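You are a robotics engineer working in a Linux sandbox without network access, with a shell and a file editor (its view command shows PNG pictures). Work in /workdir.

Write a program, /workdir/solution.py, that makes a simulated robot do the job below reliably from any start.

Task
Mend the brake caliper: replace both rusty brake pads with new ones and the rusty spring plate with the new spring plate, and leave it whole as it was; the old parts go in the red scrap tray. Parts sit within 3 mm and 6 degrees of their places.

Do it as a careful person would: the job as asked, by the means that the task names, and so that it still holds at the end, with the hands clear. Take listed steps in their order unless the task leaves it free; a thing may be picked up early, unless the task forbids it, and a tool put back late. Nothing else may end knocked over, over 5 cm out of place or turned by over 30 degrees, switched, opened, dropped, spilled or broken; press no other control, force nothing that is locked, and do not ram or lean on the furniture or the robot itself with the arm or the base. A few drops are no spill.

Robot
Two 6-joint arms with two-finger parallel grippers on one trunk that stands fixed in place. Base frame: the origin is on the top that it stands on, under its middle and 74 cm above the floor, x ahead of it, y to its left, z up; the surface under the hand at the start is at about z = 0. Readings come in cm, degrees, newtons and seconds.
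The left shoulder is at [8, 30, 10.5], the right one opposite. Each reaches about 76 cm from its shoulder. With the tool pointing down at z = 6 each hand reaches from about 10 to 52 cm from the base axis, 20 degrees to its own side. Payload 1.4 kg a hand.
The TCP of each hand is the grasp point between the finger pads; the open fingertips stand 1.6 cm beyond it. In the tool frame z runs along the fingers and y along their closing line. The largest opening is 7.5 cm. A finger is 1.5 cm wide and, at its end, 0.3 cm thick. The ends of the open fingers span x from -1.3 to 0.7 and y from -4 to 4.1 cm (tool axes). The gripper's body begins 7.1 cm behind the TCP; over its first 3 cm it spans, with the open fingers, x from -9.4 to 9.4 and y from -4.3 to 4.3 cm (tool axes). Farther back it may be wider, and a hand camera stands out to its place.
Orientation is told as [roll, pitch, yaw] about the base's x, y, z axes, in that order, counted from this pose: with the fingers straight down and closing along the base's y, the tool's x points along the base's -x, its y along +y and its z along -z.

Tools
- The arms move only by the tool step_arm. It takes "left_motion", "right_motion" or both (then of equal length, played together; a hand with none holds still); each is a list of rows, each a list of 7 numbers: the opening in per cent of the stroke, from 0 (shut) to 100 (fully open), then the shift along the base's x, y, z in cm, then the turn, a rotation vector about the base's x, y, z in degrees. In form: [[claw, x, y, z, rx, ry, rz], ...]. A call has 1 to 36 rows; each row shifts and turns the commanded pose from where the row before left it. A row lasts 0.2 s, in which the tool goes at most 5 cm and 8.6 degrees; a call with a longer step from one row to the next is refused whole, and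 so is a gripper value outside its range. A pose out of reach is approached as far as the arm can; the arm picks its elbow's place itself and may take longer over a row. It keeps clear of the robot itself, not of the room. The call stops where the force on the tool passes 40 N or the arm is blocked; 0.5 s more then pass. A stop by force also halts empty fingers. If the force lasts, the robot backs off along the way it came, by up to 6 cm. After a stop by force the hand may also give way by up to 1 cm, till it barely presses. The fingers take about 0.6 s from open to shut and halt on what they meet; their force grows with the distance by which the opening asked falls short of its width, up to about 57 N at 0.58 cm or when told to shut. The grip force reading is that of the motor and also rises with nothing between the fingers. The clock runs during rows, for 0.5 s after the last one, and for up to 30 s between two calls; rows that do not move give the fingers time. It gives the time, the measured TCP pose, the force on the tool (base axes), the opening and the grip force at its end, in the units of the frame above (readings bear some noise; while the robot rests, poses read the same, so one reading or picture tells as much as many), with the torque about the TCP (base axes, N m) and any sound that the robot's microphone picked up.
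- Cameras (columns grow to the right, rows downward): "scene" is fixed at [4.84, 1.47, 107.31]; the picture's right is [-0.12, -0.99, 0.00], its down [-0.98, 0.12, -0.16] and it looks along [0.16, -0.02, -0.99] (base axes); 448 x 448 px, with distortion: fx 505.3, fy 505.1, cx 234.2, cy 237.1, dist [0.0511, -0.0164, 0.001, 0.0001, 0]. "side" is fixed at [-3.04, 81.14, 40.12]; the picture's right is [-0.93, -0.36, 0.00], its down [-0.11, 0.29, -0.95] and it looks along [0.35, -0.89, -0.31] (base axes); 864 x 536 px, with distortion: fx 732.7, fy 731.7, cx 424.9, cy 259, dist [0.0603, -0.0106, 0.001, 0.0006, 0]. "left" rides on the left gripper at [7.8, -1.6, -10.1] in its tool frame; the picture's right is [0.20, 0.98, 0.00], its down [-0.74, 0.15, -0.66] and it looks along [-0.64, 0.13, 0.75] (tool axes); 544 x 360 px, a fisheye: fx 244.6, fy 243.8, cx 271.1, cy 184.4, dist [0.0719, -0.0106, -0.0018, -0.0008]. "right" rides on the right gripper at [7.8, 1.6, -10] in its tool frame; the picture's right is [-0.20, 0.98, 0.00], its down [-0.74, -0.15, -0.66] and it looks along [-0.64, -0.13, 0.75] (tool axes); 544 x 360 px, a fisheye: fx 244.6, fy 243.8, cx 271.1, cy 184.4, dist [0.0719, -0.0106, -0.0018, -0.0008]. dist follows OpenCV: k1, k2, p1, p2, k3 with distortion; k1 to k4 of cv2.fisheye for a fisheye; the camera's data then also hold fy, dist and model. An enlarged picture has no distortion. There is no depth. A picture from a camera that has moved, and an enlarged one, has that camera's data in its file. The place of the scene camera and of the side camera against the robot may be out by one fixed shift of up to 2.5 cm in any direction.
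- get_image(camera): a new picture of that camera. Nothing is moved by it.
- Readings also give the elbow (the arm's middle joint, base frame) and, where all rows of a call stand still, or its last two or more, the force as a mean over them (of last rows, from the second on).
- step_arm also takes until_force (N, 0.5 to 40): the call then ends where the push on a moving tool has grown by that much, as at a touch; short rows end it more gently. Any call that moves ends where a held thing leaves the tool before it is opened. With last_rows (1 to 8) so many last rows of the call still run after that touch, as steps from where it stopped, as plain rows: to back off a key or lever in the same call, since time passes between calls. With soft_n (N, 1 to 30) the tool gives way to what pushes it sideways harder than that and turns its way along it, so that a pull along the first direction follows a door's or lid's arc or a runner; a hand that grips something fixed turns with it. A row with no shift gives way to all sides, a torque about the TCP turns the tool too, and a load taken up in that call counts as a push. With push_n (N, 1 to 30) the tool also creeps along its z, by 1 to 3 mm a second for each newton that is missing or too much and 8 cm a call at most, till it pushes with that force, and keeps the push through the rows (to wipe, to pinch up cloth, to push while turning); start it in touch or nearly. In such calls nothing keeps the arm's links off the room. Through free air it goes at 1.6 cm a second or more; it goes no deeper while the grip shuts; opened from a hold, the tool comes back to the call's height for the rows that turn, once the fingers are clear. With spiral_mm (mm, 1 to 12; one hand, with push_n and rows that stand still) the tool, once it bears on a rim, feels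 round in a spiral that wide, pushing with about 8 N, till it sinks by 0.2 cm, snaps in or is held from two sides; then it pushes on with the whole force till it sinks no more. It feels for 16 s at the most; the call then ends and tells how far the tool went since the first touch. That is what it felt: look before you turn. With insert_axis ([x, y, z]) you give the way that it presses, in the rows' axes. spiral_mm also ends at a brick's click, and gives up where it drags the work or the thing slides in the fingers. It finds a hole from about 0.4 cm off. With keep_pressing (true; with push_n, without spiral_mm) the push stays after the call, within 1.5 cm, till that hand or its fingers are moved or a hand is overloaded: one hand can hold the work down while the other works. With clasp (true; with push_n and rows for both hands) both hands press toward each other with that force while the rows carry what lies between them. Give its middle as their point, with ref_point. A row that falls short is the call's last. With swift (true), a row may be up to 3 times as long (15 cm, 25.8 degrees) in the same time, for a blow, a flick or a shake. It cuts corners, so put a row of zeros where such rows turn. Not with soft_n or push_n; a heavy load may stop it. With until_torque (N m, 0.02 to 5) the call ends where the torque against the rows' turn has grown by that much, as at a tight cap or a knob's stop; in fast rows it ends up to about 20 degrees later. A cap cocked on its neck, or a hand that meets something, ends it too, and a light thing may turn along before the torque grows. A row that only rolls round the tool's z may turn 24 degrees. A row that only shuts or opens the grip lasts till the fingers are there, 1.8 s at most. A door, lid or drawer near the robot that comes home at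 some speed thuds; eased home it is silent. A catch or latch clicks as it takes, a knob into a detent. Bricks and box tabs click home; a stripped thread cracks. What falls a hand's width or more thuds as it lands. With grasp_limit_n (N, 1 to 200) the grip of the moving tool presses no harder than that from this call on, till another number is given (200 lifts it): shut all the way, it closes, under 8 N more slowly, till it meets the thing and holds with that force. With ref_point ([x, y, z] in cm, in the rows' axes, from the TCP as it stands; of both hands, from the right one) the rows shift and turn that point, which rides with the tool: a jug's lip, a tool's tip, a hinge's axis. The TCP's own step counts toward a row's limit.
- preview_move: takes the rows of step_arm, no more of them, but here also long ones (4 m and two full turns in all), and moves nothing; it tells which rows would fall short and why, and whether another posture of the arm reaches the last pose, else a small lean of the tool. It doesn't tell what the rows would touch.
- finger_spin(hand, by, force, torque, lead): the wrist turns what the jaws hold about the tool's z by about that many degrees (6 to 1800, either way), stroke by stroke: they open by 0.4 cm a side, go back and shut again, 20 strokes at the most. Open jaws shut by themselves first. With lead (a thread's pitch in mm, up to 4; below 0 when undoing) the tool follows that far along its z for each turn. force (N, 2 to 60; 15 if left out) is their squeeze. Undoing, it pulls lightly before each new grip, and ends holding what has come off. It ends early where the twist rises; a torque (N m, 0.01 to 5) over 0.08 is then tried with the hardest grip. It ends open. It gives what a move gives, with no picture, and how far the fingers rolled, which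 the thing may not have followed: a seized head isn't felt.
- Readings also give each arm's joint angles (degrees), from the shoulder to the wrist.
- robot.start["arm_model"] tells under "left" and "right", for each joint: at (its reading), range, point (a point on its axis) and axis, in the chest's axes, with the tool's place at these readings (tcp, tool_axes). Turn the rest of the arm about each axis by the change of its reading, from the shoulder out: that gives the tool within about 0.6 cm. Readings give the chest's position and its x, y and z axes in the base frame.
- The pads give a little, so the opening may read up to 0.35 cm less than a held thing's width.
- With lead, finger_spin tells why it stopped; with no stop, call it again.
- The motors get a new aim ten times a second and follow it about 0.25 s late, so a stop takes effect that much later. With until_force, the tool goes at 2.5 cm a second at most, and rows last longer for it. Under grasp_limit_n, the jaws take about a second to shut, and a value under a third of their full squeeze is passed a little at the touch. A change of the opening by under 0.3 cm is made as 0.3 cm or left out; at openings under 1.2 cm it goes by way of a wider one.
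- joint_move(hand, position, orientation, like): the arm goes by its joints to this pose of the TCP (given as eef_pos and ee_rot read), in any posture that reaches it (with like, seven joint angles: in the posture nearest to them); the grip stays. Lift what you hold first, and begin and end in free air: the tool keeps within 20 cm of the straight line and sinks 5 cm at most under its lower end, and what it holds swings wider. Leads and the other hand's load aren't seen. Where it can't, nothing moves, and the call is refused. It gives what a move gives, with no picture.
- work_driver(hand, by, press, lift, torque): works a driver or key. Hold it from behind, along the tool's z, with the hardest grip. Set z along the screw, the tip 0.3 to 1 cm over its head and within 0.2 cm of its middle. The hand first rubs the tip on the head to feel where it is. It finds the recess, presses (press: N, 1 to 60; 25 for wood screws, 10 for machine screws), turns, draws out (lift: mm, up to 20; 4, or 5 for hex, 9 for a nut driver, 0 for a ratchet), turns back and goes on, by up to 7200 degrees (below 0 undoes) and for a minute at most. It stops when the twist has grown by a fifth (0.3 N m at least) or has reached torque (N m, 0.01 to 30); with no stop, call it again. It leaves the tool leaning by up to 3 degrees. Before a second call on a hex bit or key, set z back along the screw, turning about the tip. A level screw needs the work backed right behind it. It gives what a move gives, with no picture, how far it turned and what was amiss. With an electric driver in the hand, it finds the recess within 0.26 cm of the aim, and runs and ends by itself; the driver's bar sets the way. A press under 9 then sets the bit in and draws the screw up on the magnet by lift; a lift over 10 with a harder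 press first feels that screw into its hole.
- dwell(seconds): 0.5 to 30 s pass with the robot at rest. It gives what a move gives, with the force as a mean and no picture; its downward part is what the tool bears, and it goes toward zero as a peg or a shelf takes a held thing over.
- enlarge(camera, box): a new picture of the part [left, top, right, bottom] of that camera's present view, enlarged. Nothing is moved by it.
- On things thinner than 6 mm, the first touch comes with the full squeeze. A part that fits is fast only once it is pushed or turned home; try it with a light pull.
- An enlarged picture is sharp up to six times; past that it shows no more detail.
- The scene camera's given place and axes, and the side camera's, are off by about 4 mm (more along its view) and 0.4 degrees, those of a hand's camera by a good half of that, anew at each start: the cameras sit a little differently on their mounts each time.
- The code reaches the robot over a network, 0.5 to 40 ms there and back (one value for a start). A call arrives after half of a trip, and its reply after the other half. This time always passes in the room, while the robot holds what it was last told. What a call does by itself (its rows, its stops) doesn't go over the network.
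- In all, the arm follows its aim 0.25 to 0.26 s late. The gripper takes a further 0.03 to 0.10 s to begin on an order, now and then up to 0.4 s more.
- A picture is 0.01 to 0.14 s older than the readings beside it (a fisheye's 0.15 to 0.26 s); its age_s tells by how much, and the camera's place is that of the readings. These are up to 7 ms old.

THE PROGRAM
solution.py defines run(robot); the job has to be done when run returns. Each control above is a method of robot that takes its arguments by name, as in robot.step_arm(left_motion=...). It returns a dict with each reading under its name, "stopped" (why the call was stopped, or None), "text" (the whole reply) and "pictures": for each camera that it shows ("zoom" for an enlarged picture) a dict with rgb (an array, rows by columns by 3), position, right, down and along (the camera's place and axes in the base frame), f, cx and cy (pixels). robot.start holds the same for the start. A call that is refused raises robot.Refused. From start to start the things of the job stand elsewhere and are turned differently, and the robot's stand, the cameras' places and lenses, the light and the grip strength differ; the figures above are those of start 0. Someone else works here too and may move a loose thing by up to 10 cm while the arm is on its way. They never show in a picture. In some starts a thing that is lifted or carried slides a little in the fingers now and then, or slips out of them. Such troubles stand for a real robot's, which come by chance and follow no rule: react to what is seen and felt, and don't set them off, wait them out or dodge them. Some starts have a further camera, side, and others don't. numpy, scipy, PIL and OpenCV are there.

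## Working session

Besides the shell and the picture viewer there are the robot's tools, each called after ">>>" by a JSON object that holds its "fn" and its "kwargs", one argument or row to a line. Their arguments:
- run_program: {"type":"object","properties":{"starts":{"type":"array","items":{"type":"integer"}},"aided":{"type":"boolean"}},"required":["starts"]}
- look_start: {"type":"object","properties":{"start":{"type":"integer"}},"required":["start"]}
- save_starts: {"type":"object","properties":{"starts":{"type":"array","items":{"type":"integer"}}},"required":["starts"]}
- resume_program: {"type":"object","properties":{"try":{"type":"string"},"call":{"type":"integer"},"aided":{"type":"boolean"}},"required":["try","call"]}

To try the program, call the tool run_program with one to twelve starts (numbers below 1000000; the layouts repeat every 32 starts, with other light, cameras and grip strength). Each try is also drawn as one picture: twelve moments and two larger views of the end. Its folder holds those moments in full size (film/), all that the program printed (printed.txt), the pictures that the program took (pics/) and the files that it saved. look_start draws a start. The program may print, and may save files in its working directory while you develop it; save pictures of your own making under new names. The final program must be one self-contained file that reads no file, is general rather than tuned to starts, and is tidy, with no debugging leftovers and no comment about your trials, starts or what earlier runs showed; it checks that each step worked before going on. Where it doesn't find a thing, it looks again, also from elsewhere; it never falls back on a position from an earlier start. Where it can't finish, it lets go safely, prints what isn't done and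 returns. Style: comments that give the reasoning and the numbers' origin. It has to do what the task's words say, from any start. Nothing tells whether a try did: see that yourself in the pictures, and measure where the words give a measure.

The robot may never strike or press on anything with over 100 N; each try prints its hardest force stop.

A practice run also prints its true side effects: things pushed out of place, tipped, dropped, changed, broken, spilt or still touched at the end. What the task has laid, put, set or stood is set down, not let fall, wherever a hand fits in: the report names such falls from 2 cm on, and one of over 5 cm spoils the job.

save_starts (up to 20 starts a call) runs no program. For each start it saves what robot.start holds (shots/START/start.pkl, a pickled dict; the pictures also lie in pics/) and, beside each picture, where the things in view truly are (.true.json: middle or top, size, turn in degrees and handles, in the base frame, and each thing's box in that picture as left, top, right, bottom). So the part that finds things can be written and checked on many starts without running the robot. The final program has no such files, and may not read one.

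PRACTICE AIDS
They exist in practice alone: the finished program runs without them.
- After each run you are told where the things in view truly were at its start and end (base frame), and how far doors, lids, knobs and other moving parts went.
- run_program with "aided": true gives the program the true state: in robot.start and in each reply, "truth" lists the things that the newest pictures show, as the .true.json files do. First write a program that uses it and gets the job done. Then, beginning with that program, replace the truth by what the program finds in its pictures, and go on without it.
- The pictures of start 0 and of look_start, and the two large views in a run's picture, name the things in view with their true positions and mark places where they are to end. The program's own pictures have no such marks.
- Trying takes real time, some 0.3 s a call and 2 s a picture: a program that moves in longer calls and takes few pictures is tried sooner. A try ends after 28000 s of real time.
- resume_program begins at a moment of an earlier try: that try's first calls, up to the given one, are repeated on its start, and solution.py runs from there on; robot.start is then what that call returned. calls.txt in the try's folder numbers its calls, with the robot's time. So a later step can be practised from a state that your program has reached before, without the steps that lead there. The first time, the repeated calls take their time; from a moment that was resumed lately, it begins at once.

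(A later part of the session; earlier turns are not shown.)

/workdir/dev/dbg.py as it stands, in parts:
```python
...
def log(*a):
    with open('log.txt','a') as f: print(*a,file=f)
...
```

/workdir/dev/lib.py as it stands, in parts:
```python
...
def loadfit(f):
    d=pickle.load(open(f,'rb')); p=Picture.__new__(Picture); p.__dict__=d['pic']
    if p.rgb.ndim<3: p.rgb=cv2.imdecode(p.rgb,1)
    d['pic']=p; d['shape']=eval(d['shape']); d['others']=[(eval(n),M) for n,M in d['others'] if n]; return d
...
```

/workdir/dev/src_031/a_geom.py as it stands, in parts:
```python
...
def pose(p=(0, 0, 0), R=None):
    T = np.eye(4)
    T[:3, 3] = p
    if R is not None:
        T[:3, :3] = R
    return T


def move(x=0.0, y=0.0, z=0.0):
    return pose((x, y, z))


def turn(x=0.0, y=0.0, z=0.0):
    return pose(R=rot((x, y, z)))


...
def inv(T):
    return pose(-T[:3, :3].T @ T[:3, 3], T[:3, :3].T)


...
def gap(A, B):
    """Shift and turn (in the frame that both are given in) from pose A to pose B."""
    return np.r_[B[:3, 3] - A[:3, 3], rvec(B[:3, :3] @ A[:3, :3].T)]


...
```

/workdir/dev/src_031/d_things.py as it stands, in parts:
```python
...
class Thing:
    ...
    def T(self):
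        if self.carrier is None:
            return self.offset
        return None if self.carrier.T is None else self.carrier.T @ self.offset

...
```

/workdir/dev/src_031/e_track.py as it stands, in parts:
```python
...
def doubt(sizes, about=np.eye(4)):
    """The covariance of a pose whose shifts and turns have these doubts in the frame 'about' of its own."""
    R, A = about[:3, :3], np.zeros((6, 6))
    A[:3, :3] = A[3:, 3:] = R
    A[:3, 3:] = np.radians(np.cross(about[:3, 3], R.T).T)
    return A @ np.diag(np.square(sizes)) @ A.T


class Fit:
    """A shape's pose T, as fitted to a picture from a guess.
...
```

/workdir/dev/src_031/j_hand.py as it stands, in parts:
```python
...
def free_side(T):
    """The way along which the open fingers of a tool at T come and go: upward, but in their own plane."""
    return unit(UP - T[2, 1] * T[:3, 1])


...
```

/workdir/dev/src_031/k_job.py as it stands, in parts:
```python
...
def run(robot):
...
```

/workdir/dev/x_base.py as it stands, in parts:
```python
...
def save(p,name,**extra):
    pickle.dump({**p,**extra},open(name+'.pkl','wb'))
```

```bash
cd /workdir; cat dev/lib.py; cat src/e_track.py src/i_hunt.py
```

```text
import glob,pickle,sys,time,json,os
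from PIL import Image
for _f in sorted(glob.glob('/workdir/src/*.py')): exec(compile(open(_f).read(),_f,'exec'))
np.set_printoptions(precision=2,suppress=True,linewidth=170)
def draw(pic,shape,T,others=(),scale=1,img=None,count=2500,col=(0,255,0)):
    e=Edges(pic,shape,T,others,count)
    im=cv2.resize(pic.rgb,None,fx=scale,fy=scale,interpolation=cv2.INTER_CUBIC) if img is None else img
    for u in (e.uv+.5)*scale-.5: im[int(round(u[1])),int(round(u[0]))]=col
    return im
def mont(ims,cols,out='/workdir/dev/m.png'):
    w=max(i.shape[1] for i in ims);h=max(i.shape[0] for i in ims)
    W=np.zeros((h*((len(ims)+cols-1)//cols),w*cols,3),np.uint8)
    for j,i in enumerate(ims): W[(j//cols)*h:(j//cols)*h+i.shape[0],(j%cols)*w:(j%cols)*w+i.shape[1]]=i
    Image.fromarray(W).save(out)
def true_pose(truth,name,k=0):
    t=[x for x in truth if x['name']==name][k]
    return flat(t['centre'][0],t['centre'][1],t['yaw'])
def all_truth(k):
    tr={}
    for f in sorted(glob.glob(f'/workdir/shots/{k}/pics/*.true.json')):
        for x in json.load(open(f))['things']: tr[x['name']]=x
    return tr
DBG=dict(calls=0); log=lambda *a:None
def loadfit(f):
    d=pickle.load(open(f,'rb')); p=Picture.__new__(Picture); p.__dict__=d['pic']
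    if p.rgb.ndim<3: p.rgb=cv2.imdecode(p.rgb,1)
    d['pic']=p; d['shape']=eval(d['shape']); d['others']=[(eval(n),M) for n,M in d['others'] if n]; return d
def loadview(f):
    d=pickle.load(open(f,'rb')); p=Picture.__new__(Picture); p.__dict__=d['pic']; p.rgb=cv2.imdecode(p.rgb,1); return p,[(eval(n),M) for n,M in d['others'] if n]
def loadlooks(f):
    d=pickle.load(open(f,'rb')); out=[]
    for p,known in d['pics']:
        pic=Picture.__new__(Picture); pic.__dict__=p; pic.rgb=cv2.imdecode(pic.rgb,1)
        out.append((pic,[(eval(n),M) for n,M in known if n]))
    d['views']=out; b=Bench(); d['thing']=[t for t in b.things if t.name==d['part']][0]; return d
# ---------------------------------------------------------------------------
# Fitting shapes to pictures by their edges
# ---------------------------------------------------------------------------

def cast(things, dirs):
    """Depth, material and normal of what rays meet; things are (shape, pose in the camera's frame)."""
    depth, stuff, normal = np.full(len(dirs), np.inf), np.full(len(dirs), GREY), np.zeros((len(dirs), 3))
    for shape, T in things:
        d, plane = shape.cast(inv(T)[:3, 3], dirs @ T[:3, :3])
        hit = d < depth
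        depth[hit], stuff[hit] = d[hit], shape.material[plane[hit]]
        normal[hit] = shape.planes[plane[hit], :3] @ T[:3, :3].T
    return depth, stuff, normal


class Edges:
    """Points along those edges of a shape that a picture should show."""

    def __init__(self, pic, shape, T, others=(), count=500):
        eye = inv(T)[:3, 3]
        facing = (shape.planes[:, :3] @ eye + shape.planes[:, 3] > 0)[shape.sides]
        normals = shape.planes[shape.sides, :3]
        sharp = (normals[:, 0] * normals[:, 1]).sum(1) < 0.88
        ends = shape.ends[(facing[:, 0] != facing[:, 1]) | (facing.all(1) & sharp)]
        # Cut the edges finely, then thin the pieces in view out to an even spacing in the picture.
        a, b = shape.corners[ends[:, 0]], shape.corners[ends[:, 1]]
        length = np.linalg.norm(b - a, axis=1)
        away = max(norm(eye - shape.middle) - 0.5 * shape.radius, 6.0)
        pieces = np.ceil(length / max(3 * away / pic.f[0], 0.04)).astype(int)
        edge = np.repeat(np.arange(len(ends)), pieces)
        share = (np.arange(len(edge)) - np.repeat(np.cumsum(pieces) - pieces, pieces) + 0.5) / pieces[edge]
        step = (b - a)[edge]
        P = a[edge] + step * share[:, None]
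        X = apply(T, P)
        uv = pic.pixels(X)
        tangent = pic.pixels(apply(T, P + step / pieces[edge, None])) - uv
        size = np.linalg.norm(tangent, axis=1) * (pic.inside(uv, 5) & (X[:, 2] > 1))
        spacing = max(size.sum() / (2.2 * count), 2.5)
        keep = np.flatnonzero(np.diff(np.floor(np.r_[0, np.cumsum(size)] / spacing)) > 0)
        P, X, uv, across = P[keep], X[keep], uv[keep], unit(tangent[keep, ::-1] * (1, -1))
        # An edge shows where nothing hides it and the two sides of it differ.
        things, far = [(shape, T), *others], np.linalg.norm(X, axis=1)
        side = max(0.6, 0.02 * pic.f[0] / away)
        d0, s0, n0 = cast(things, pic.rays(uv - side * across))
        d1, s1, n1 = cast(things, pic.rays(uv + side * across))
        near = np.minimum(d0, d1)
        jump = np.maximum(d0, d1) > near + 0.5
        shows = (np.abs(near - far) < 0.1 + 5 * side * far / pic.f[0])
        shows &= jump | (s0 != s1) | ((n0 * n1).sum(1) < 0.88)
        self.P, self.uv, self.across = P[shows], uv[shows], across[shows]
        self.change, self.spacing = TINTS[s1[shows]] - TINTS[s0[shows]], spacing
        self.worth = np.where((s0 == RED) & (s1 == RED), 0.3, 1.0)[shows]  # the tray's inner edges are round and faint

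    def strength(self, slope):
        """How well slopes (point, place, feature) across the edges suit the materials beside them."""
        hue = self.change[:, 1:]
        coloured = np.linalg.norm(hue, axis=1) > 0.25
        along = (slope[..., 1:] * unit(hue)[:, None].astype(np.float32)).sum(-1)
        light = np.abs(slope[..., 0])
        # Between colours, the hue must change the right way; elsewhere any change counts.
        by_hue = np.maximum(along + 0.25 * light, 0)
        by_light = np.sqrt(light ** 2 + 0.3 * (slope[..., 1:] ** 2).sum(-1))
        return np.where(coloured[:, None], by_hue, 0.8 * by_light)

    def candidates(self, pic, reach, blur):
        """The offsets (pixels) and weights of the likely edges across each point."""
        step = max(0.5, blur / 2)
        at = np.arange(-np.ceil(reach / step) - 2, np.ceil(reach / step) + 3) * step
        line = self.uv[:, None] + at[None, :, None] * self.across[:, None]
        aside = (self.across[:, ::-1] * (1, -1) * min(0.33 * self.spacing, 3))[:, None]
        image = pic.features(blur)
        profile = sum(sample(image, line + k * aside) for k in (-1, 0, 1)) / 3
        s = self.strength((profile[:, 2:] - profile[:, :-2]) * (1.25 * (blur + 0.5) / step))
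        left, mid, right = s[:, :-2], s[:, 1:-1], s[:, 2:]
        peak = (mid > left) & (mid >= right) & pic.inside(line[:, 2:-2], 1)
        offset = at[2:-2] + step * 0.5 * (left - right) / np.minimum(left - 2 * mid + right, -1e-9)
        weight = np.where(peak, mid ** 2 / (mid ** 2 + 0.12 ** 2), 0)
        best = np.argsort(-weight, axis=1)[:, :6]
        return np.take_along_axis(np.where(peak, offset, 0), best, 1), np.take_along_axis(weight, best, 1)

    def rates(self, pic, T):
        """Pixels by which each edge goes across itself per unit of the six shifts and turns of pose T."""
        base = pic.pixels(apply(T, self.P))
        moved = [pic.pixels(apply(T @ twist(d), self.P)) - base for d in np.eye(6) * 0.01]
        return np.stack([(m * self.across).sum(1) for m in moved], 1) / 0.01

    def best_shift(self, pic, reach, blur):
        """The shift in the picture that lays the most edges on seen ones."""
        image, across = pic.features(blur), self.across.astype(np.float32)
        gx, gy = (cv2.Sobel(image, cv2.CV_32F, k, 1 - k) * (0.31 * (blur + 0.5)) for k in (1, 0))
        a = np.arange(-np.ceil(reach / blur), np.ceil(reach / blur) + 1) * blur
        shifts = np.stack(np.meshgrid(a, a), -1).reshape(-1, 2)
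        uv = self.uv[:, None] + shifts
        s = self.strength(sample(gx, uv) * across[:, :1, None] + sample(gy, uv) * across[:, 1:, None]) ** 2
        score = np.average(s / (s + 0.15 ** 2) * pic.inside(uv), 0, self.worth)
        return shifts[score.argmax()], score.max()


def doubt(sizes, about=np.eye(4)):
    """The covariance of a pose whose shifts and turns have these doubts in the frame 'about' of its own."""
    R, A = about[:3, :3], np.zeros((6, 6))
    A[:3, :3] = A[3:, 3:] = R
    A[:3, 3:] = np.radians(np.cross(about[:3, 3], R.T).T)
    return A @ np.diag(np.square(sizes)) @ A.T


class Fit:
    """A shape's pose T, as fitted to a picture from a guess.

    slack: how far off (cm) the guess may be. prior: the covariance of the guess in the shape's own
    six shifts and turns. others: (shape, pose) of what may hide it or lie behind it.
    score is the share of its edges that the picture shows; spread the covariance of the pose.
    """

    def __init__(self, pic, shape, guess, others, slack, prior):
        self.T, self.score, self.count, self.spread = guess, 0.0, 0, prior
        first = T = inv(pic.T) @ guess
        others = [(s, inv(pic.T) @ M) for s, M in others]
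        scale = pic.f[0] / norm(apply(T, shape.middle))
        finest = max(1.0, 0.025 * scale)  # the models are true to about 0.025 cm
        width, stiffness = max(0.5 * slack * scale, finest), np.linalg.inv(self.spread)
        if width > 4 * finest:
            edges, blur = Edges(pic, shape, T, others, 300), max(1.5, width / 8)
            if len(edges.P) < 12:
                return
            shift, _ = edges.best_shift(pic, 2 * width, blur)
            middle = edges.P.mean(0)
            rate = (pic.pixels(apply(T, middle + 0.01 * np.eye(3))) - pic.pixels(apply(T, middle))).T / 0.01
            gain = self.spread[:3, :3] @ rate.T
            T = T @ pose(gain @ np.linalg.solve(rate @ gain + np.eye(2), shift))
            width = max(3 * blur, 2 * finest)
        for w in np.geomspace(width, finest, 2 + int(2 * np.log(width / finest))):
            edges = Edges(pic, shape, T, others, 800)
            if len(edges.P) < 12:
                return
            offset, weight = edges.candidates(pic, 2.5 * w, round(max(0.7, w / 3), 1))
            J, x, strayed = edges.rates(pic, T), np.zeros(6), gap(np.eye(4), inv(first) @ T)
            for k in range(6):
                like = weight * np.exp(-0.5 * ((offset - (J @ x)[:, None]) / (w * (1 - 0.07 * k))) ** 2)
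                total = like.sum(1)
                seen = (like * offset).sum(1) / (total + 1e-9)
                belief = total / (total + 0.15) / (10 * w * w)  # some ten neighbours err together
                H = J.T @ (J * belief[:, None]) + stiffness
                x = np.linalg.solve(H, J.T @ (belief * seen) - stiffness @ strayed)
            T = T @ twist(x)
        self.T, self.count, self.spread = pic.T @ T, len(J), np.linalg.inv(H)
        self.score = np.average(like.max(1), weights=edges.worth)


# ---------------------------------------------------------------------------
# Searching several pictures at once, for a part that may lie anyhow
# ---------------------------------------------------------------------------

# How pale and how rich each material's hue comes out in the pictures, as shares of that in TINTS.
PALEST, RICHEST = np.array([(0, 0), (0.55, 0.9), (0.25, 0.65), (0.45, 0.9), (0.72, 1.15),
                            (0, 0), (0, 0), (0.55, 1.25), (0.55, 1)], np.float32).T


def grown(mask, radius):
    return cv2.dilate(mask.astype(np.uint8), np.ones((2 * int(radius) + 1,) * 2, np.uint8)) > 0


class Clues:
    """What each pixel says, from -1 to 1, for a material being there that the known things do not explain.

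    Only what is above the cells of 'ground' counts; against the clutter beyond them, only colours do.
    """

    def __init__(self, pic, known, spot, ground):
        self.pic, self.known, self.scale = pic, known, pic.f[0] / norm(spot - pic.T[:3, 3])
        uv = np.stack(np.meshgrid(np.arange(pic.w), np.arange(pic.h)), -1)
        rays, (h, w) = pic.rays(uv[::2, ::2]), uv.shape[:2]
        depth, stuff, _ = cast([(shape, inv(pic.T) @ T) for shape, T in known], rays.reshape(-1, 3))
        depth, stuff, steep = (a.reshape(rays.shape[:2]).repeat(2, 0).repeat(2, 1)[:h, :w]
                               for a in (depth, stuff, -rays @ pic.T[2, :3]))
        bench, inside = np.isinf(depth), pic.inside(uv) & (steep > 0.3)
        backed = ground[cell_of(pic.on_level(uv, 0))] | ~bench
        inside &= backed | ground[cell_of(pic.on_level(uv, PAD_HEIGHT))]
        self.depth = np.minimum(depth, pic.T[2, 3] / np.maximum(steep, 0.3)) * inside
        image = pic.features(max(0.7, 0.03 * self.scale))
        plain = image[bench & inside & backed]
        look = image - (np.median(plain, axis=0) if len(plain) > 3000 else TINTS[GREY])
        light, hue = look[..., 0], look[..., 1:]
        # How far each pixel's hue is from each material's, which glare washes out; and from those expected near it.
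        own, glare = TINTS[:, 1:], np.interp(light, (0, 0.25), (1, 0.55))[..., None]
        strength = np.clip(hue @ own.T / ((own ** 2).sum(1) + 1e-6), glare * PALEST, RICHEST)
        off = np.linalg.norm(hue[:, :, None] - strength[..., None] * own, axis=-1).transpose(2, 0, 1)
        near = np.array([grown(stuff == k, 1 + 0.25 * self.scale) for k in range(len(TINTS))])
        self.says = np.clip((np.where(near, off, 0.3).min(0) - off) / 0.12, -1, 1).astype(np.float32)
        # Steel has the bench's hue, but stands out from it in small bright and dark patches.
        size = 2 * int(1.5 * self.scale) + 1
        even = cv2.medianBlur(np.clip(128 + 60 * light, 0, 255).astype(np.uint8), size) / 60 - 128 / 60
        stands_out = np.clip(np.abs(light - even) / 0.1 - 1, -0.7, 1)
        self.says[STEEL] = np.minimum(self.says[STEEL] + stands_out * ~grown(~bench, 0.25 * self.scale), 1)
        self.says[BLACK] = np.minimum(np.clip((-light - 0.5) / 0.25, -1, 1), ~near[BLACK])
        self.says = np.clip(self.says, -1, 1) * inside
        self.says[[GREY, STEEL, BLACK]] *= backed

    def maps(self, blur):
        return np.array([cv2.GaussianBlur(says, (0, 0), blur * self.scale) for says in self.says])

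    def weigh(self, maps, skin, R, p):
        """For many poses at once: what the pixels say that a part's faces would cover."""
        (P, normals, stuff), pic = skin, self.pic
        R, p = (pic.T[:3, :3].T @ R).astype(np.float32), apply(inv(pic.T), p).astype(np.float32)
        X, normals = P @ R.transpose(0, 2, 1) + p[:, None], normals @ R.transpose(0, 2, 1)
        far = np.linalg.norm(X, axis=-1)
        u, v = np.clip(np.round(pic.pixels(X)), 0, (pic.w - 1, pic.h - 1)).astype(int).transpose(2, 0, 1)
        facing = np.maximum(-(normals * X).sum(-1) / far, 0)
        return (facing * (far < self.depth[v, u] + 0.3) * maps[stuff, v, u]).mean(1)

    def guesses(self, skin, R):
        """Places for a part at each turn R: one of its points on a pixel of its material, not far off the surface there."""
        P, _, stuff = skin
        k, found = CHANCE.integers(len(P), size=len(R)), np.full((len(R), 3), np.inf)
        for material in set(stuff):
            (v, u), chosen = np.nonzero(self.says[material] > 0.6), stuff[k] == material
            if len(u):
                i = CHANCE.integers(len(u), size=chosen.sum())
                far = self.depth[v[i], u[i]] - CHANCE.exponential(2.0, len(i))
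                found[chosen] = apply(self.pic.T, self.pic.rays(np.c_[u[i], v[i]]) * far[:, None])
        return found - (R @ P[k, :, None])[..., 0]


def unlike(order, R, p, apart, count):
    """The first poses in that order that lie apart from all before them; a turn counts at a radius of 3 cm."""
    marks, kept = np.c_[p, 2 * R.reshape(-1, 9)], []
    for k in order:
        if not kept or np.linalg.norm(marks[kept] - marks[k], axis=1).min() > apart:
            kept.append(k)
            if len(kept) == count:
                break
    return kept


class Hunt:
    """The search for a part's pose in the clues of several pictures."""

    def __init__(self, looks, part):
        self.looks, self.part, self.middle, self.maps = looks, part, pose(part.shape.middle), {}
        P, normals, stuff = part.shape.skin(260)
        self.skin = (P - part.shape.middle).astype(np.float32), normals.astype(np.float32), stuff

    def weigh(self, R, p, blur):
        """How well the colours suit the part at these turns and middles; about 0.2 where all of them do."""
        if blur not in self.maps:
            self.maps[blur] = [look.maps(blur) for look in self.looks]
        says = [look.weigh(maps, self.skin, R, p) for look, maps in zip(self.looks, self.maps[blur])]
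        sunk = np.maximum(-(R[:, 2] @ self.skin[0].T + p[:, 2:]).min(1) - 0.2, 0)  # into the bench
        return np.mean(says, 0) - 0.05 * sunk

    def by_colour(self, spot, reach):
        """Poses within reach of a spot that suit the colours, the best first.

        Many guesses are shaken at random, ever more finely, and the worse ones dropped as they go.
        """
        rests, count = np.array(self.part.rests)[:, :3, :3], 12000 * len(self.looks)
        R = Rotation.from_quat(CHANCE.normal(size=(count, 4))).as_matrix()
        level = Rotation.from_rotvec(np.outer(CHANCE.uniform(0, 2 * np.pi, count // 2), UP)).as_matrix()
        R[::2] = level @ CHANCE.choice(rests, count // 2)
        p = np.vstack([look.guesses(self.skin, some) for look, some in zip(self.looks, np.split(R, len(self.looks)))])
        keep = CHANCE.permutation(np.flatnonzero(np.linalg.norm(p[:, :2] - spot[:2], axis=1) < reach))[:8000]
        if not len(keep):
            return []
        R, p = R[keep], p[keep]
        for blur, survivors, shakes in [(0.5, 500, 12), (0.3, 150, 25), (0.15, 50, 40), (0.07, 20, 50)]:
            score = self.weigh(R, p, blur)
            keep = unlike(np.argsort(-score), R, p, 1.5 if survivors < 200 else 0.8, survivors)
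            R, p, score = R[keep], p[keep], score[keep]
            for _ in range(shakes):
                step = CHANCE.normal(size=(2, len(p), 3)) * CHANCE.exponential(blur, (2, len(p), 1))
                R2, p2 = Rotation.from_rotvec(step[0] / 3).as_matrix() @ R, p + step[1]
                new = self.weigh(R2, p2, blur)
                better = new > score
                R[better], p[better], score[better] = R2[better], p2[better], new[better]
        return [pose(p[k], R[k]) @ inv(self.middle) for k in unlike(np.argsort(-score), R, p, 1.5, 8)]

    def by_edges(self, T):
        """The share of the part's edges that the pictures show, and its pose, after fits to all of them in turn.

        Any straight edge suits a part of the outline, so the share is cut where the colours speak against the pose.
        """
        spread, fits = doubt([0.5] * 3 + [8] * 3, self.middle), []
        sway = doubt([0.12] * 3 + [0.4] * 3, self.middle)  # by which the arm's calibration errs from view to view
        for slack, look in itertools.product((0.7, 0.3), self.looks):
            fits.append(Fit(look.pic, self.part.shape, T, look.known, slack, spread + sway))
            T, spread = fits[-1].T, fits[-1].spread
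        # Some edges suit by chance, so a pose that shows only a few counts for less.
        last = fits[-len(self.looks):]
        share = sum(fit.score * fit.count for fit in last) / (sum(fit.count for fit in last) + 40)
        colour = self.weigh(T[None, :3, :3], (T @ self.middle)[None, :3, 3], 0.07)[0]
        return share * np.interp(colour, (-0.05, 0, 0.05), (0.3, 0.8, 1)), T

    def best(self, spot, likely):
        """The score and pose of the best fit: at one of the likely poses, or anyhow near a spot."""
        shape, hunted = self.part.shape, self.by_colour(spot, 10)
        found = [self.by_edges(T) for T in likely + hunted]
        for look, p in zip(self.looks, [apply(T, shape.middle) for T in hunted[:1]] + [spot]):
            if max(score for score, _ in found) < 0.5:
                fit = sweep(look.pic, shape, self.part.rests, 360, p[:2], look.known, 5, [1, 1, 0.5, 3, 3, 6])
                found += [self.by_edges(fit.T)] if fit else []
        # A fit often ends beside the right pose, or with the part the wrong way round.
        for k in range(60):
            found.sort(key=lambda f: -f[0])
            if found[0][0] > 0.5 and k > 5:
                break
            over = turn(*90 * CHANCE.integers(1, 4) * CHANCE.choice(np.eye(3))) if k % 2 else np.eye(4)
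            shaken = twist(CHANCE.normal(size=6) * np.r_[0.15 * (shape.high - shape.low), 7, 7, 7]) @ over
            found.append(self.by_edges(found[k // 2 % 3][1] @ self.middle @ shaken @ inv(self.middle)))
        return max(found, key=lambda f: f[0])
```

```bash
cd /workdir; python3 - <<'E'
from PIL import Image
import glob
fs=['runs/032_start205/f065_NEW_PAD.jpg','runs/032_start205/f067_NEW_PAD.jpg','runs/032_start205/f081_NEW_PAD.jpg','runs/032_start205/f089_NEW_PAD.jpg','runs/032_start205/f090_NEW_PAD.jpg','runs/032_start205/f096_NEW_PAD.jpg']
W=Image.new('RGB',(3*440,2*440))
for i,f in enumerate(fs): W.paste(Image.open(f).resize((440,440)),(i%3*440,i//3*440))
W.save('dev/m.png')
E
```

```text
(no output)
```

View /workdir/dev/m.png

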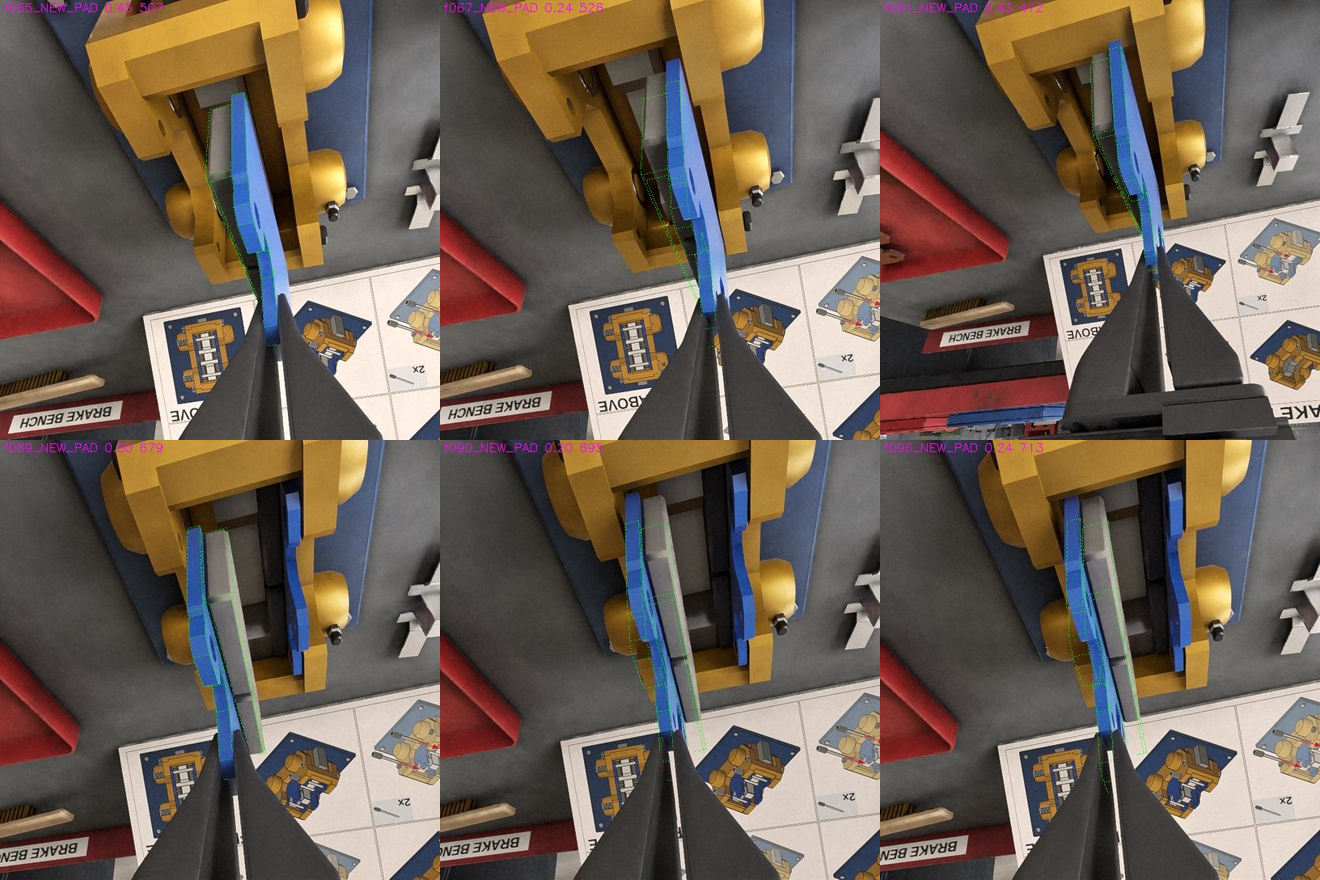

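```bash
cd /workdir; cat > dev/t41.py <<'E'
exec(open('/workdir/dev/lib.py').read())
import re
def go(run):
    L=open(run+'/log.txt').read().split('\n'); last=None
    for i,l in enumerate(L):
        m=re.match(r'\s+(f\d+_\w+) sight_held',l)
        if not m: continue
        if 'sight_held' in L[i-1]: continue
        d=loadfit(f'{run}/{m[1]}.pkl'); pic,shape,T0,others=d['pic'],d['shape'],d['tool'],d['others']
        grip=inv(T0)@d['guess']; pinch=move(z=1.0); prior=doubt([0.3,0.03,0.3,0.2,5,0.2],inv(grip)@pinch)
        down=-free_side(T0)
        def one(slide,angle,slack):
            return Fit(pic,shape,pose(slide*down)@T0@pinch@turn(y=angle)@inv(pinch)@grip,others,slack,prior)
        f0=one(0,0,.25)
        if f0.score>.55: continue
        key=lambda f:f.score*(f.count>40)
        a=max([f0]+[one(0,k,.6) for k in(-8,8,-16,16,-24,24)],key=key)
        b=max([one(s,k,.6) for s in(.7,1.4,2.1) for k in(-12,0,12)],key=key)
        ch=lambda f:gap(np.eye(4),inv(T0@pinch)@f.T@inv(grip)@pinch)[[0,2,4]]
        flag='*' if b.score>a.score+.03 else ' '
        print(flag,run[-8:],m[1].ljust(16),'%.2f'%a.score,a.count,ch(a),'| %.2f'%b.score,b.count,ch(b),flush=True)
for r in sys.argv[1:]: go(r)
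E
(python3 dev/t41.py runs/032_start205 runs/032_start193 runs/032_start199 runs/032_start214 runs/032_start196 > /tmp/a.txt 2>&1 &); timeout 500 python3 dev/t41.py $(ls -d runs/030_start* | head -6) > /tmp/b.txt 2>&1; wc -l /tmp/a.txt /tmp/b.txt; grep '^\*' /tmp/a.txt /tmp/b.txt; echo; awk '$4<0.42 && $1!="*"' /tmp/a.txt /tmp/b.txt | head -0; cat /tmp/a.txt /tmp/b.txt | grep -v '^\*' | awk '$3<0.42'
```

```text
  40 /tmp/a.txt
  43 /tmp/b.txt
  83 total
/tmp/a.txt:* start205 f063_NEW_PAD     0.40 507 [ 0.12  0.12 -1.65] | 0.44 504 [-0.01  0.22  0.  ]
/tmp/a.txt:* start205 f067_NEW_PAD     0.28 550 [0.36 0.7  2.56] | 0.48 555 [0.77 1.16 1.  ]
/tmp/a.txt:* start205 f072_NEW_PAD     0.27 544 [0.38 0.4  0.94] | 0.48 548 [0.79 1.07 1.04]
/tmp/a.txt:* start205 f078_NEW_PAD     0.31 594 [ 0.37  0.23 10.59] | 0.46 620 [ 0.83  1.12 12.01]
/tmp/a.txt:* start205 f090_NEW_PAD     0.30 735 [0.28 0.39 5.2 ] | 0.54 706 [0.94 1.82 0.94]
/tmp/a.txt:* start205 f096_NEW_PAD     0.32 739 [0.25 0.41 5.97] | 0.54 706 [0.97 1.76 1.75]
/tmp/a.txt:* start205 f099_NEW_PAD     0.27 684 [-0.09  0.37  5.07] | 0.47 702 [ 0.95  1.68 -0.25]
/tmp/a.txt:* start205 f104_NEW_PAD     0.27 736 [0.21 0.16 5.19] | 0.50 690 [ 0.95  1.7  -0.19]
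/tmp/a.txt:* start205 f109_NEW_PAD     0.27 690 [0.11 0.45 2.72] | 0.46 700 [0.96 1.71 0.25]
/tmp/a.txt:* start205 f113_NEW_PAD     0.30 710 [0.17 0.57 4.38] | 0.43 702 [0.93 1.82 0.41]
/tmp/a.txt:* start205 f117_NEW_PAD     0.35 708 [0.09 0.07 2.21] | 0.45 712 [0.88 1.37 0.31]
/tmp/a.txt:* start205 f120_NEW_PAD     0.40 693 [ 0.47  0.36 -2.87] | 0.52 722 [0.44 1.28 6.36]
/tmp/a.txt:* start205 f122_NEW_PAD     0.48 746 [-0.02  0.58  7.79] | 0.52 749 [-0.07  1.01  9.39]
/tmp/a.txt:* start193 f065_NEW_PAD     0.23 481 [-0.14  0.18 -1.31] | 0.52 493 [ 0.77  2.04 -2.65]
/tmp/a.txt:* start193 f071_NEW_PAD     0.22 481 [-0.11  0.19 -1.22] | 0.53 515 [ 0.78  2.01 -2.5 ]
/tmp/a.txt:* start193 f074_NEW_PAD     0.28 568 [ 0.14  0.7  11.18] | 0.45 546 [0.92 1.71 0.86]
/tmp/a.txt:* start193 f079_NEW_PAD     0.25 570 [ 0.16  0.61 10.98] | 0.45 529 [0.95 1.78 2.36]
/tmp/a.txt:* start193 f083_NEW_PAD     0.26 559 [0.14 0.42 9.79] | 0.42 547 [1.01 1.45 1.86]
/tmp/a.txt:* start193 f087_NEW_PAD     0.21 562 [0.13 0.67 9.87] | 0.50 535 [ 0.91  1.76 -0.26]
/tmp/a.txt:* start193 f094_NEW_PAD     0.26 519 [ 0.58  0.74 -3.45] | 0.60 531 [0.62 1.5  0.45]
/tmp/a.txt:* start193 f100_NEW_PAD     0.41 557 [0.56 0.73 2.8 ] | 0.56 539 [0.66 1.4  1.58]
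/tmp/a.txt:* start199 f084_NEW_PAD     0.38 673 [ 0.09 -0.03  2.  ] | 0.52 629 [ 0.9   1.75 -5.3 ]
/tmp/a.txt:* start199 f086_NEW_PAD     0.38 687 [ 0.04 -0.04  3.43] | 0.50 651 [0.66 1.71 0.41]
/tmp/b.txt:* start167 f029_PIN         0.54 336 [-0.06  0.04  3.11] | 0.62 324 [-0.3   0.51  1.82]
/tmp/b.txt:* start167 f048_OLD_PAD     0.49 670 [ 0.22  0.22 -1.19] | 0.56 661 [0.12 0.71 0.33]
/tmp/b.txt:* start173 f034_PIN         0.56 338 [-0.01  0.05  4.26] | 0.64 330 [-0.15  0.39  6.5 ]

  start176 f078_NEW_PAD     0.38 519 [ 0.06 -0.06 -0.17] | 0.38 500 [0.05 0.   0.01]
```

```bash
cd /workdir; cat /tmp/a.txt /tmp/b.txt | grep -v '^\*' | grep -v PIN | awk '$3<0.5' ; cat src/a_geom.py | sed -n 1,96p
```

```text
  start205 f052_OLD_PAD     0.48 684 [-0.01  0.   -0.69] | 0.48 691 [-0.01  0.06  0.51]
  start205 f057_OLD_PAD     0.49 504 [ 0.02  0.07 -0.51] | 0.49 503 [ 0.    0.11 -0.38]
  start205 f065_NEW_PAD     0.44 511 [ 0.03 -0.03  0.97] | 0.40 500 [-0.    0.01 -0.01]
  start205 f083_NEW_PAD     0.43 677 [0.22 0.14 0.22] | 0.43 678 [0.21 0.18 0.4 ]
  start205 f124_NEW_PAD     0.45 765 [-0.01  0.06  0.03] | 0.47 763 [-0.07  0.43  1.54]
  start205 f127_NEW_PAD     0.47 670 [ 0.   -0.03  0.21] | 0.47 664 [-0.01  0.03  0.5 ]
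  start193 f113_NEW_SPRING  0.43 787 [ 0.12 -0.24 -0.12] | 0.43 787 [ 0.11 -0.23 -0.05]
  start196 f046_OLD_PAD     0.45 696 [-0.04  0.03 -0.55] | 0.45 696 [-0.06  0.1  -0.32]
  start171 f050_OLD_SPRING  0.46 768 [-0.01 -0.    0.29] | 0.46 759 [-0.02  0.01  0.19]
  start171 f053_OLD_PAD     0.49 521 [-0.07 -0.02 -0.86] | 0.48 523 [-0.05  0.02  0.56]
  start171 f071_NEW_PAD     0.49 675 [-0.    0.04  0.34] | 0.50 672 [-0.02  0.11  0.55]
  start173 f043_OLD_PAD     0.49 693 [0.04 0.   0.58] | 0.49 687 [0.03 0.03 0.42]
  start173 f052_OLD_PAD     0.48 549 [ 0.1  -0.06  2.03] | 0.46 504 [-0.04  0.09  0.09]
  start173 f059_NEW_PAD     0.47 693 [ 0.01 -0.02 -0.66] | 0.48 693 [-0.    0.03 -0.56]
  start173 f064_NEW_PAD     0.42 542 [0.08 0.04 1.71] | 0.42 518 [-0.04  0.23  0.03]
  start176 f066_OLD_PAD     0.46 665 [0.   0.06 0.49] | 0.46 669 [-0.03  0.14  0.  ]
  start176 f071_OLD_PAD     0.43 515 [-0.01 -0.01 -1.1 ] | 0.41 490 [-0.02  0.02 -1.19]
  start176 f074_OLD_PAD     0.46 526 [0.03 0.01 0.67] | 0.49 491 [-0.1   0.22 -1.38]
  start176 f078_NEW_PAD     0.38 519 [ 0.06 -0.06 -0.17] | 0.38 500 [0.05 0.   0.01]
  start176 f080_NEW_PAD     0.45 532 [ 0.12 -0.07  2.53] | 0.39 500 [0.   0.03 0.23]
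  start176 f084_NEW_PAD     0.47 688 [ 0.08 -0.12 -0.16] | 0.46 685 [ 0.07 -0.07 -0.06]
  start176 f087_NEW_PAD     0.48 679 [0.01 0.03 0.95] | 0.48 673 [-0.02  0.08  0.45]
  start176 f092_NEW_SPRING  0.48 754 [0.06 0.2  0.41] | 0.48 751 [0.06 0.21 0.11]
import collections
import contextlib
import copy
import itertools

import cv2
import numpy as np
from scipy import ndimage
from scipy.spatial import ConvexHull
from scipy.spatial.distance import cdist
from scipy.spatial.transform import Rotation


# ---------------------------------------------------------------------------
# Poses (4 x 4 matrices; cm and degrees)
# ---------------------------------------------------------------------------

DOWN = np.diag([-1.0, 1.0, -1.0])  # the tool's axes at roll = pitch = yaw = 0
CHANCE = np.random.default_rng(0)


def rot(v):
    """The matrix of a rotation vector."""
    return cv2.Rodrigues(np.radians(np.asarray(v, float)))[0]


def rvec(R):
    """The rotation vector of a matrix."""
    return np.degrees(Rotation.from_matrix(R[:3, :3]).as_rotvec())


def pose(p=(0, 0, 0), R=None):
    T = np.eye(4)
    T[:3, 3] = p
    if R is not None:
        T[:3, :3] = R
    return T


def move(x=0.0, y=0.0, z=0.0):
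    return pose((x, y, z))


def turn(x=0.0, y=0.0, z=0.0):
    return pose(R=rot((x, y, z)))


def flat(x, y, yaw, z=0.0):
    return pose((x, y, z), rot((0, 0, yaw)))


def inv(T):
    return pose(-T[:3, :3].T @ T[:3, 3], T[:3, :3].T)


def apply(T, P):
    return np.asarray(P, float) @ T[:3, :3].T + T[:3, 3]


def yaw_of(T):
    return np.degrees(np.arctan2(T[1, 0] - T[0, 1], T[0, 0] + T[1, 1]))


def norm(v):
    return float(np.linalg.norm(v))


def unit(v):
    v = np.asarray(v, float)
    return v / (np.linalg.norm(v, axis=-1, keepdims=True) + 1e-12)


def square(M):
    """The rotation nearest to a matrix of rounded axes."""
    u, _, v = np.linalg.svd(np.asarray(M, float))
    return u @ v


def gap(A, B):
    """Shift and turn (in the frame that both are given in) from pose A to pose B."""
    return np.r_[B[:3, 3] - A[:3, 3], rvec(B[:3, :3] @ A[:3, :3].T)]


def nudge(T, d):
    """Pose T after the shift and turn d, the inverse of gap."""
    return pose(T[:3, 3] + d[:3], rot(d[3:]) @ T[:3, :3])


def twist(d):
    return pose(d[:3], rot(d[3:]))


def tilt_of(T):
    return np.degrees(np.arccos(np.clip(T[2, 2], -1, 1)))
```

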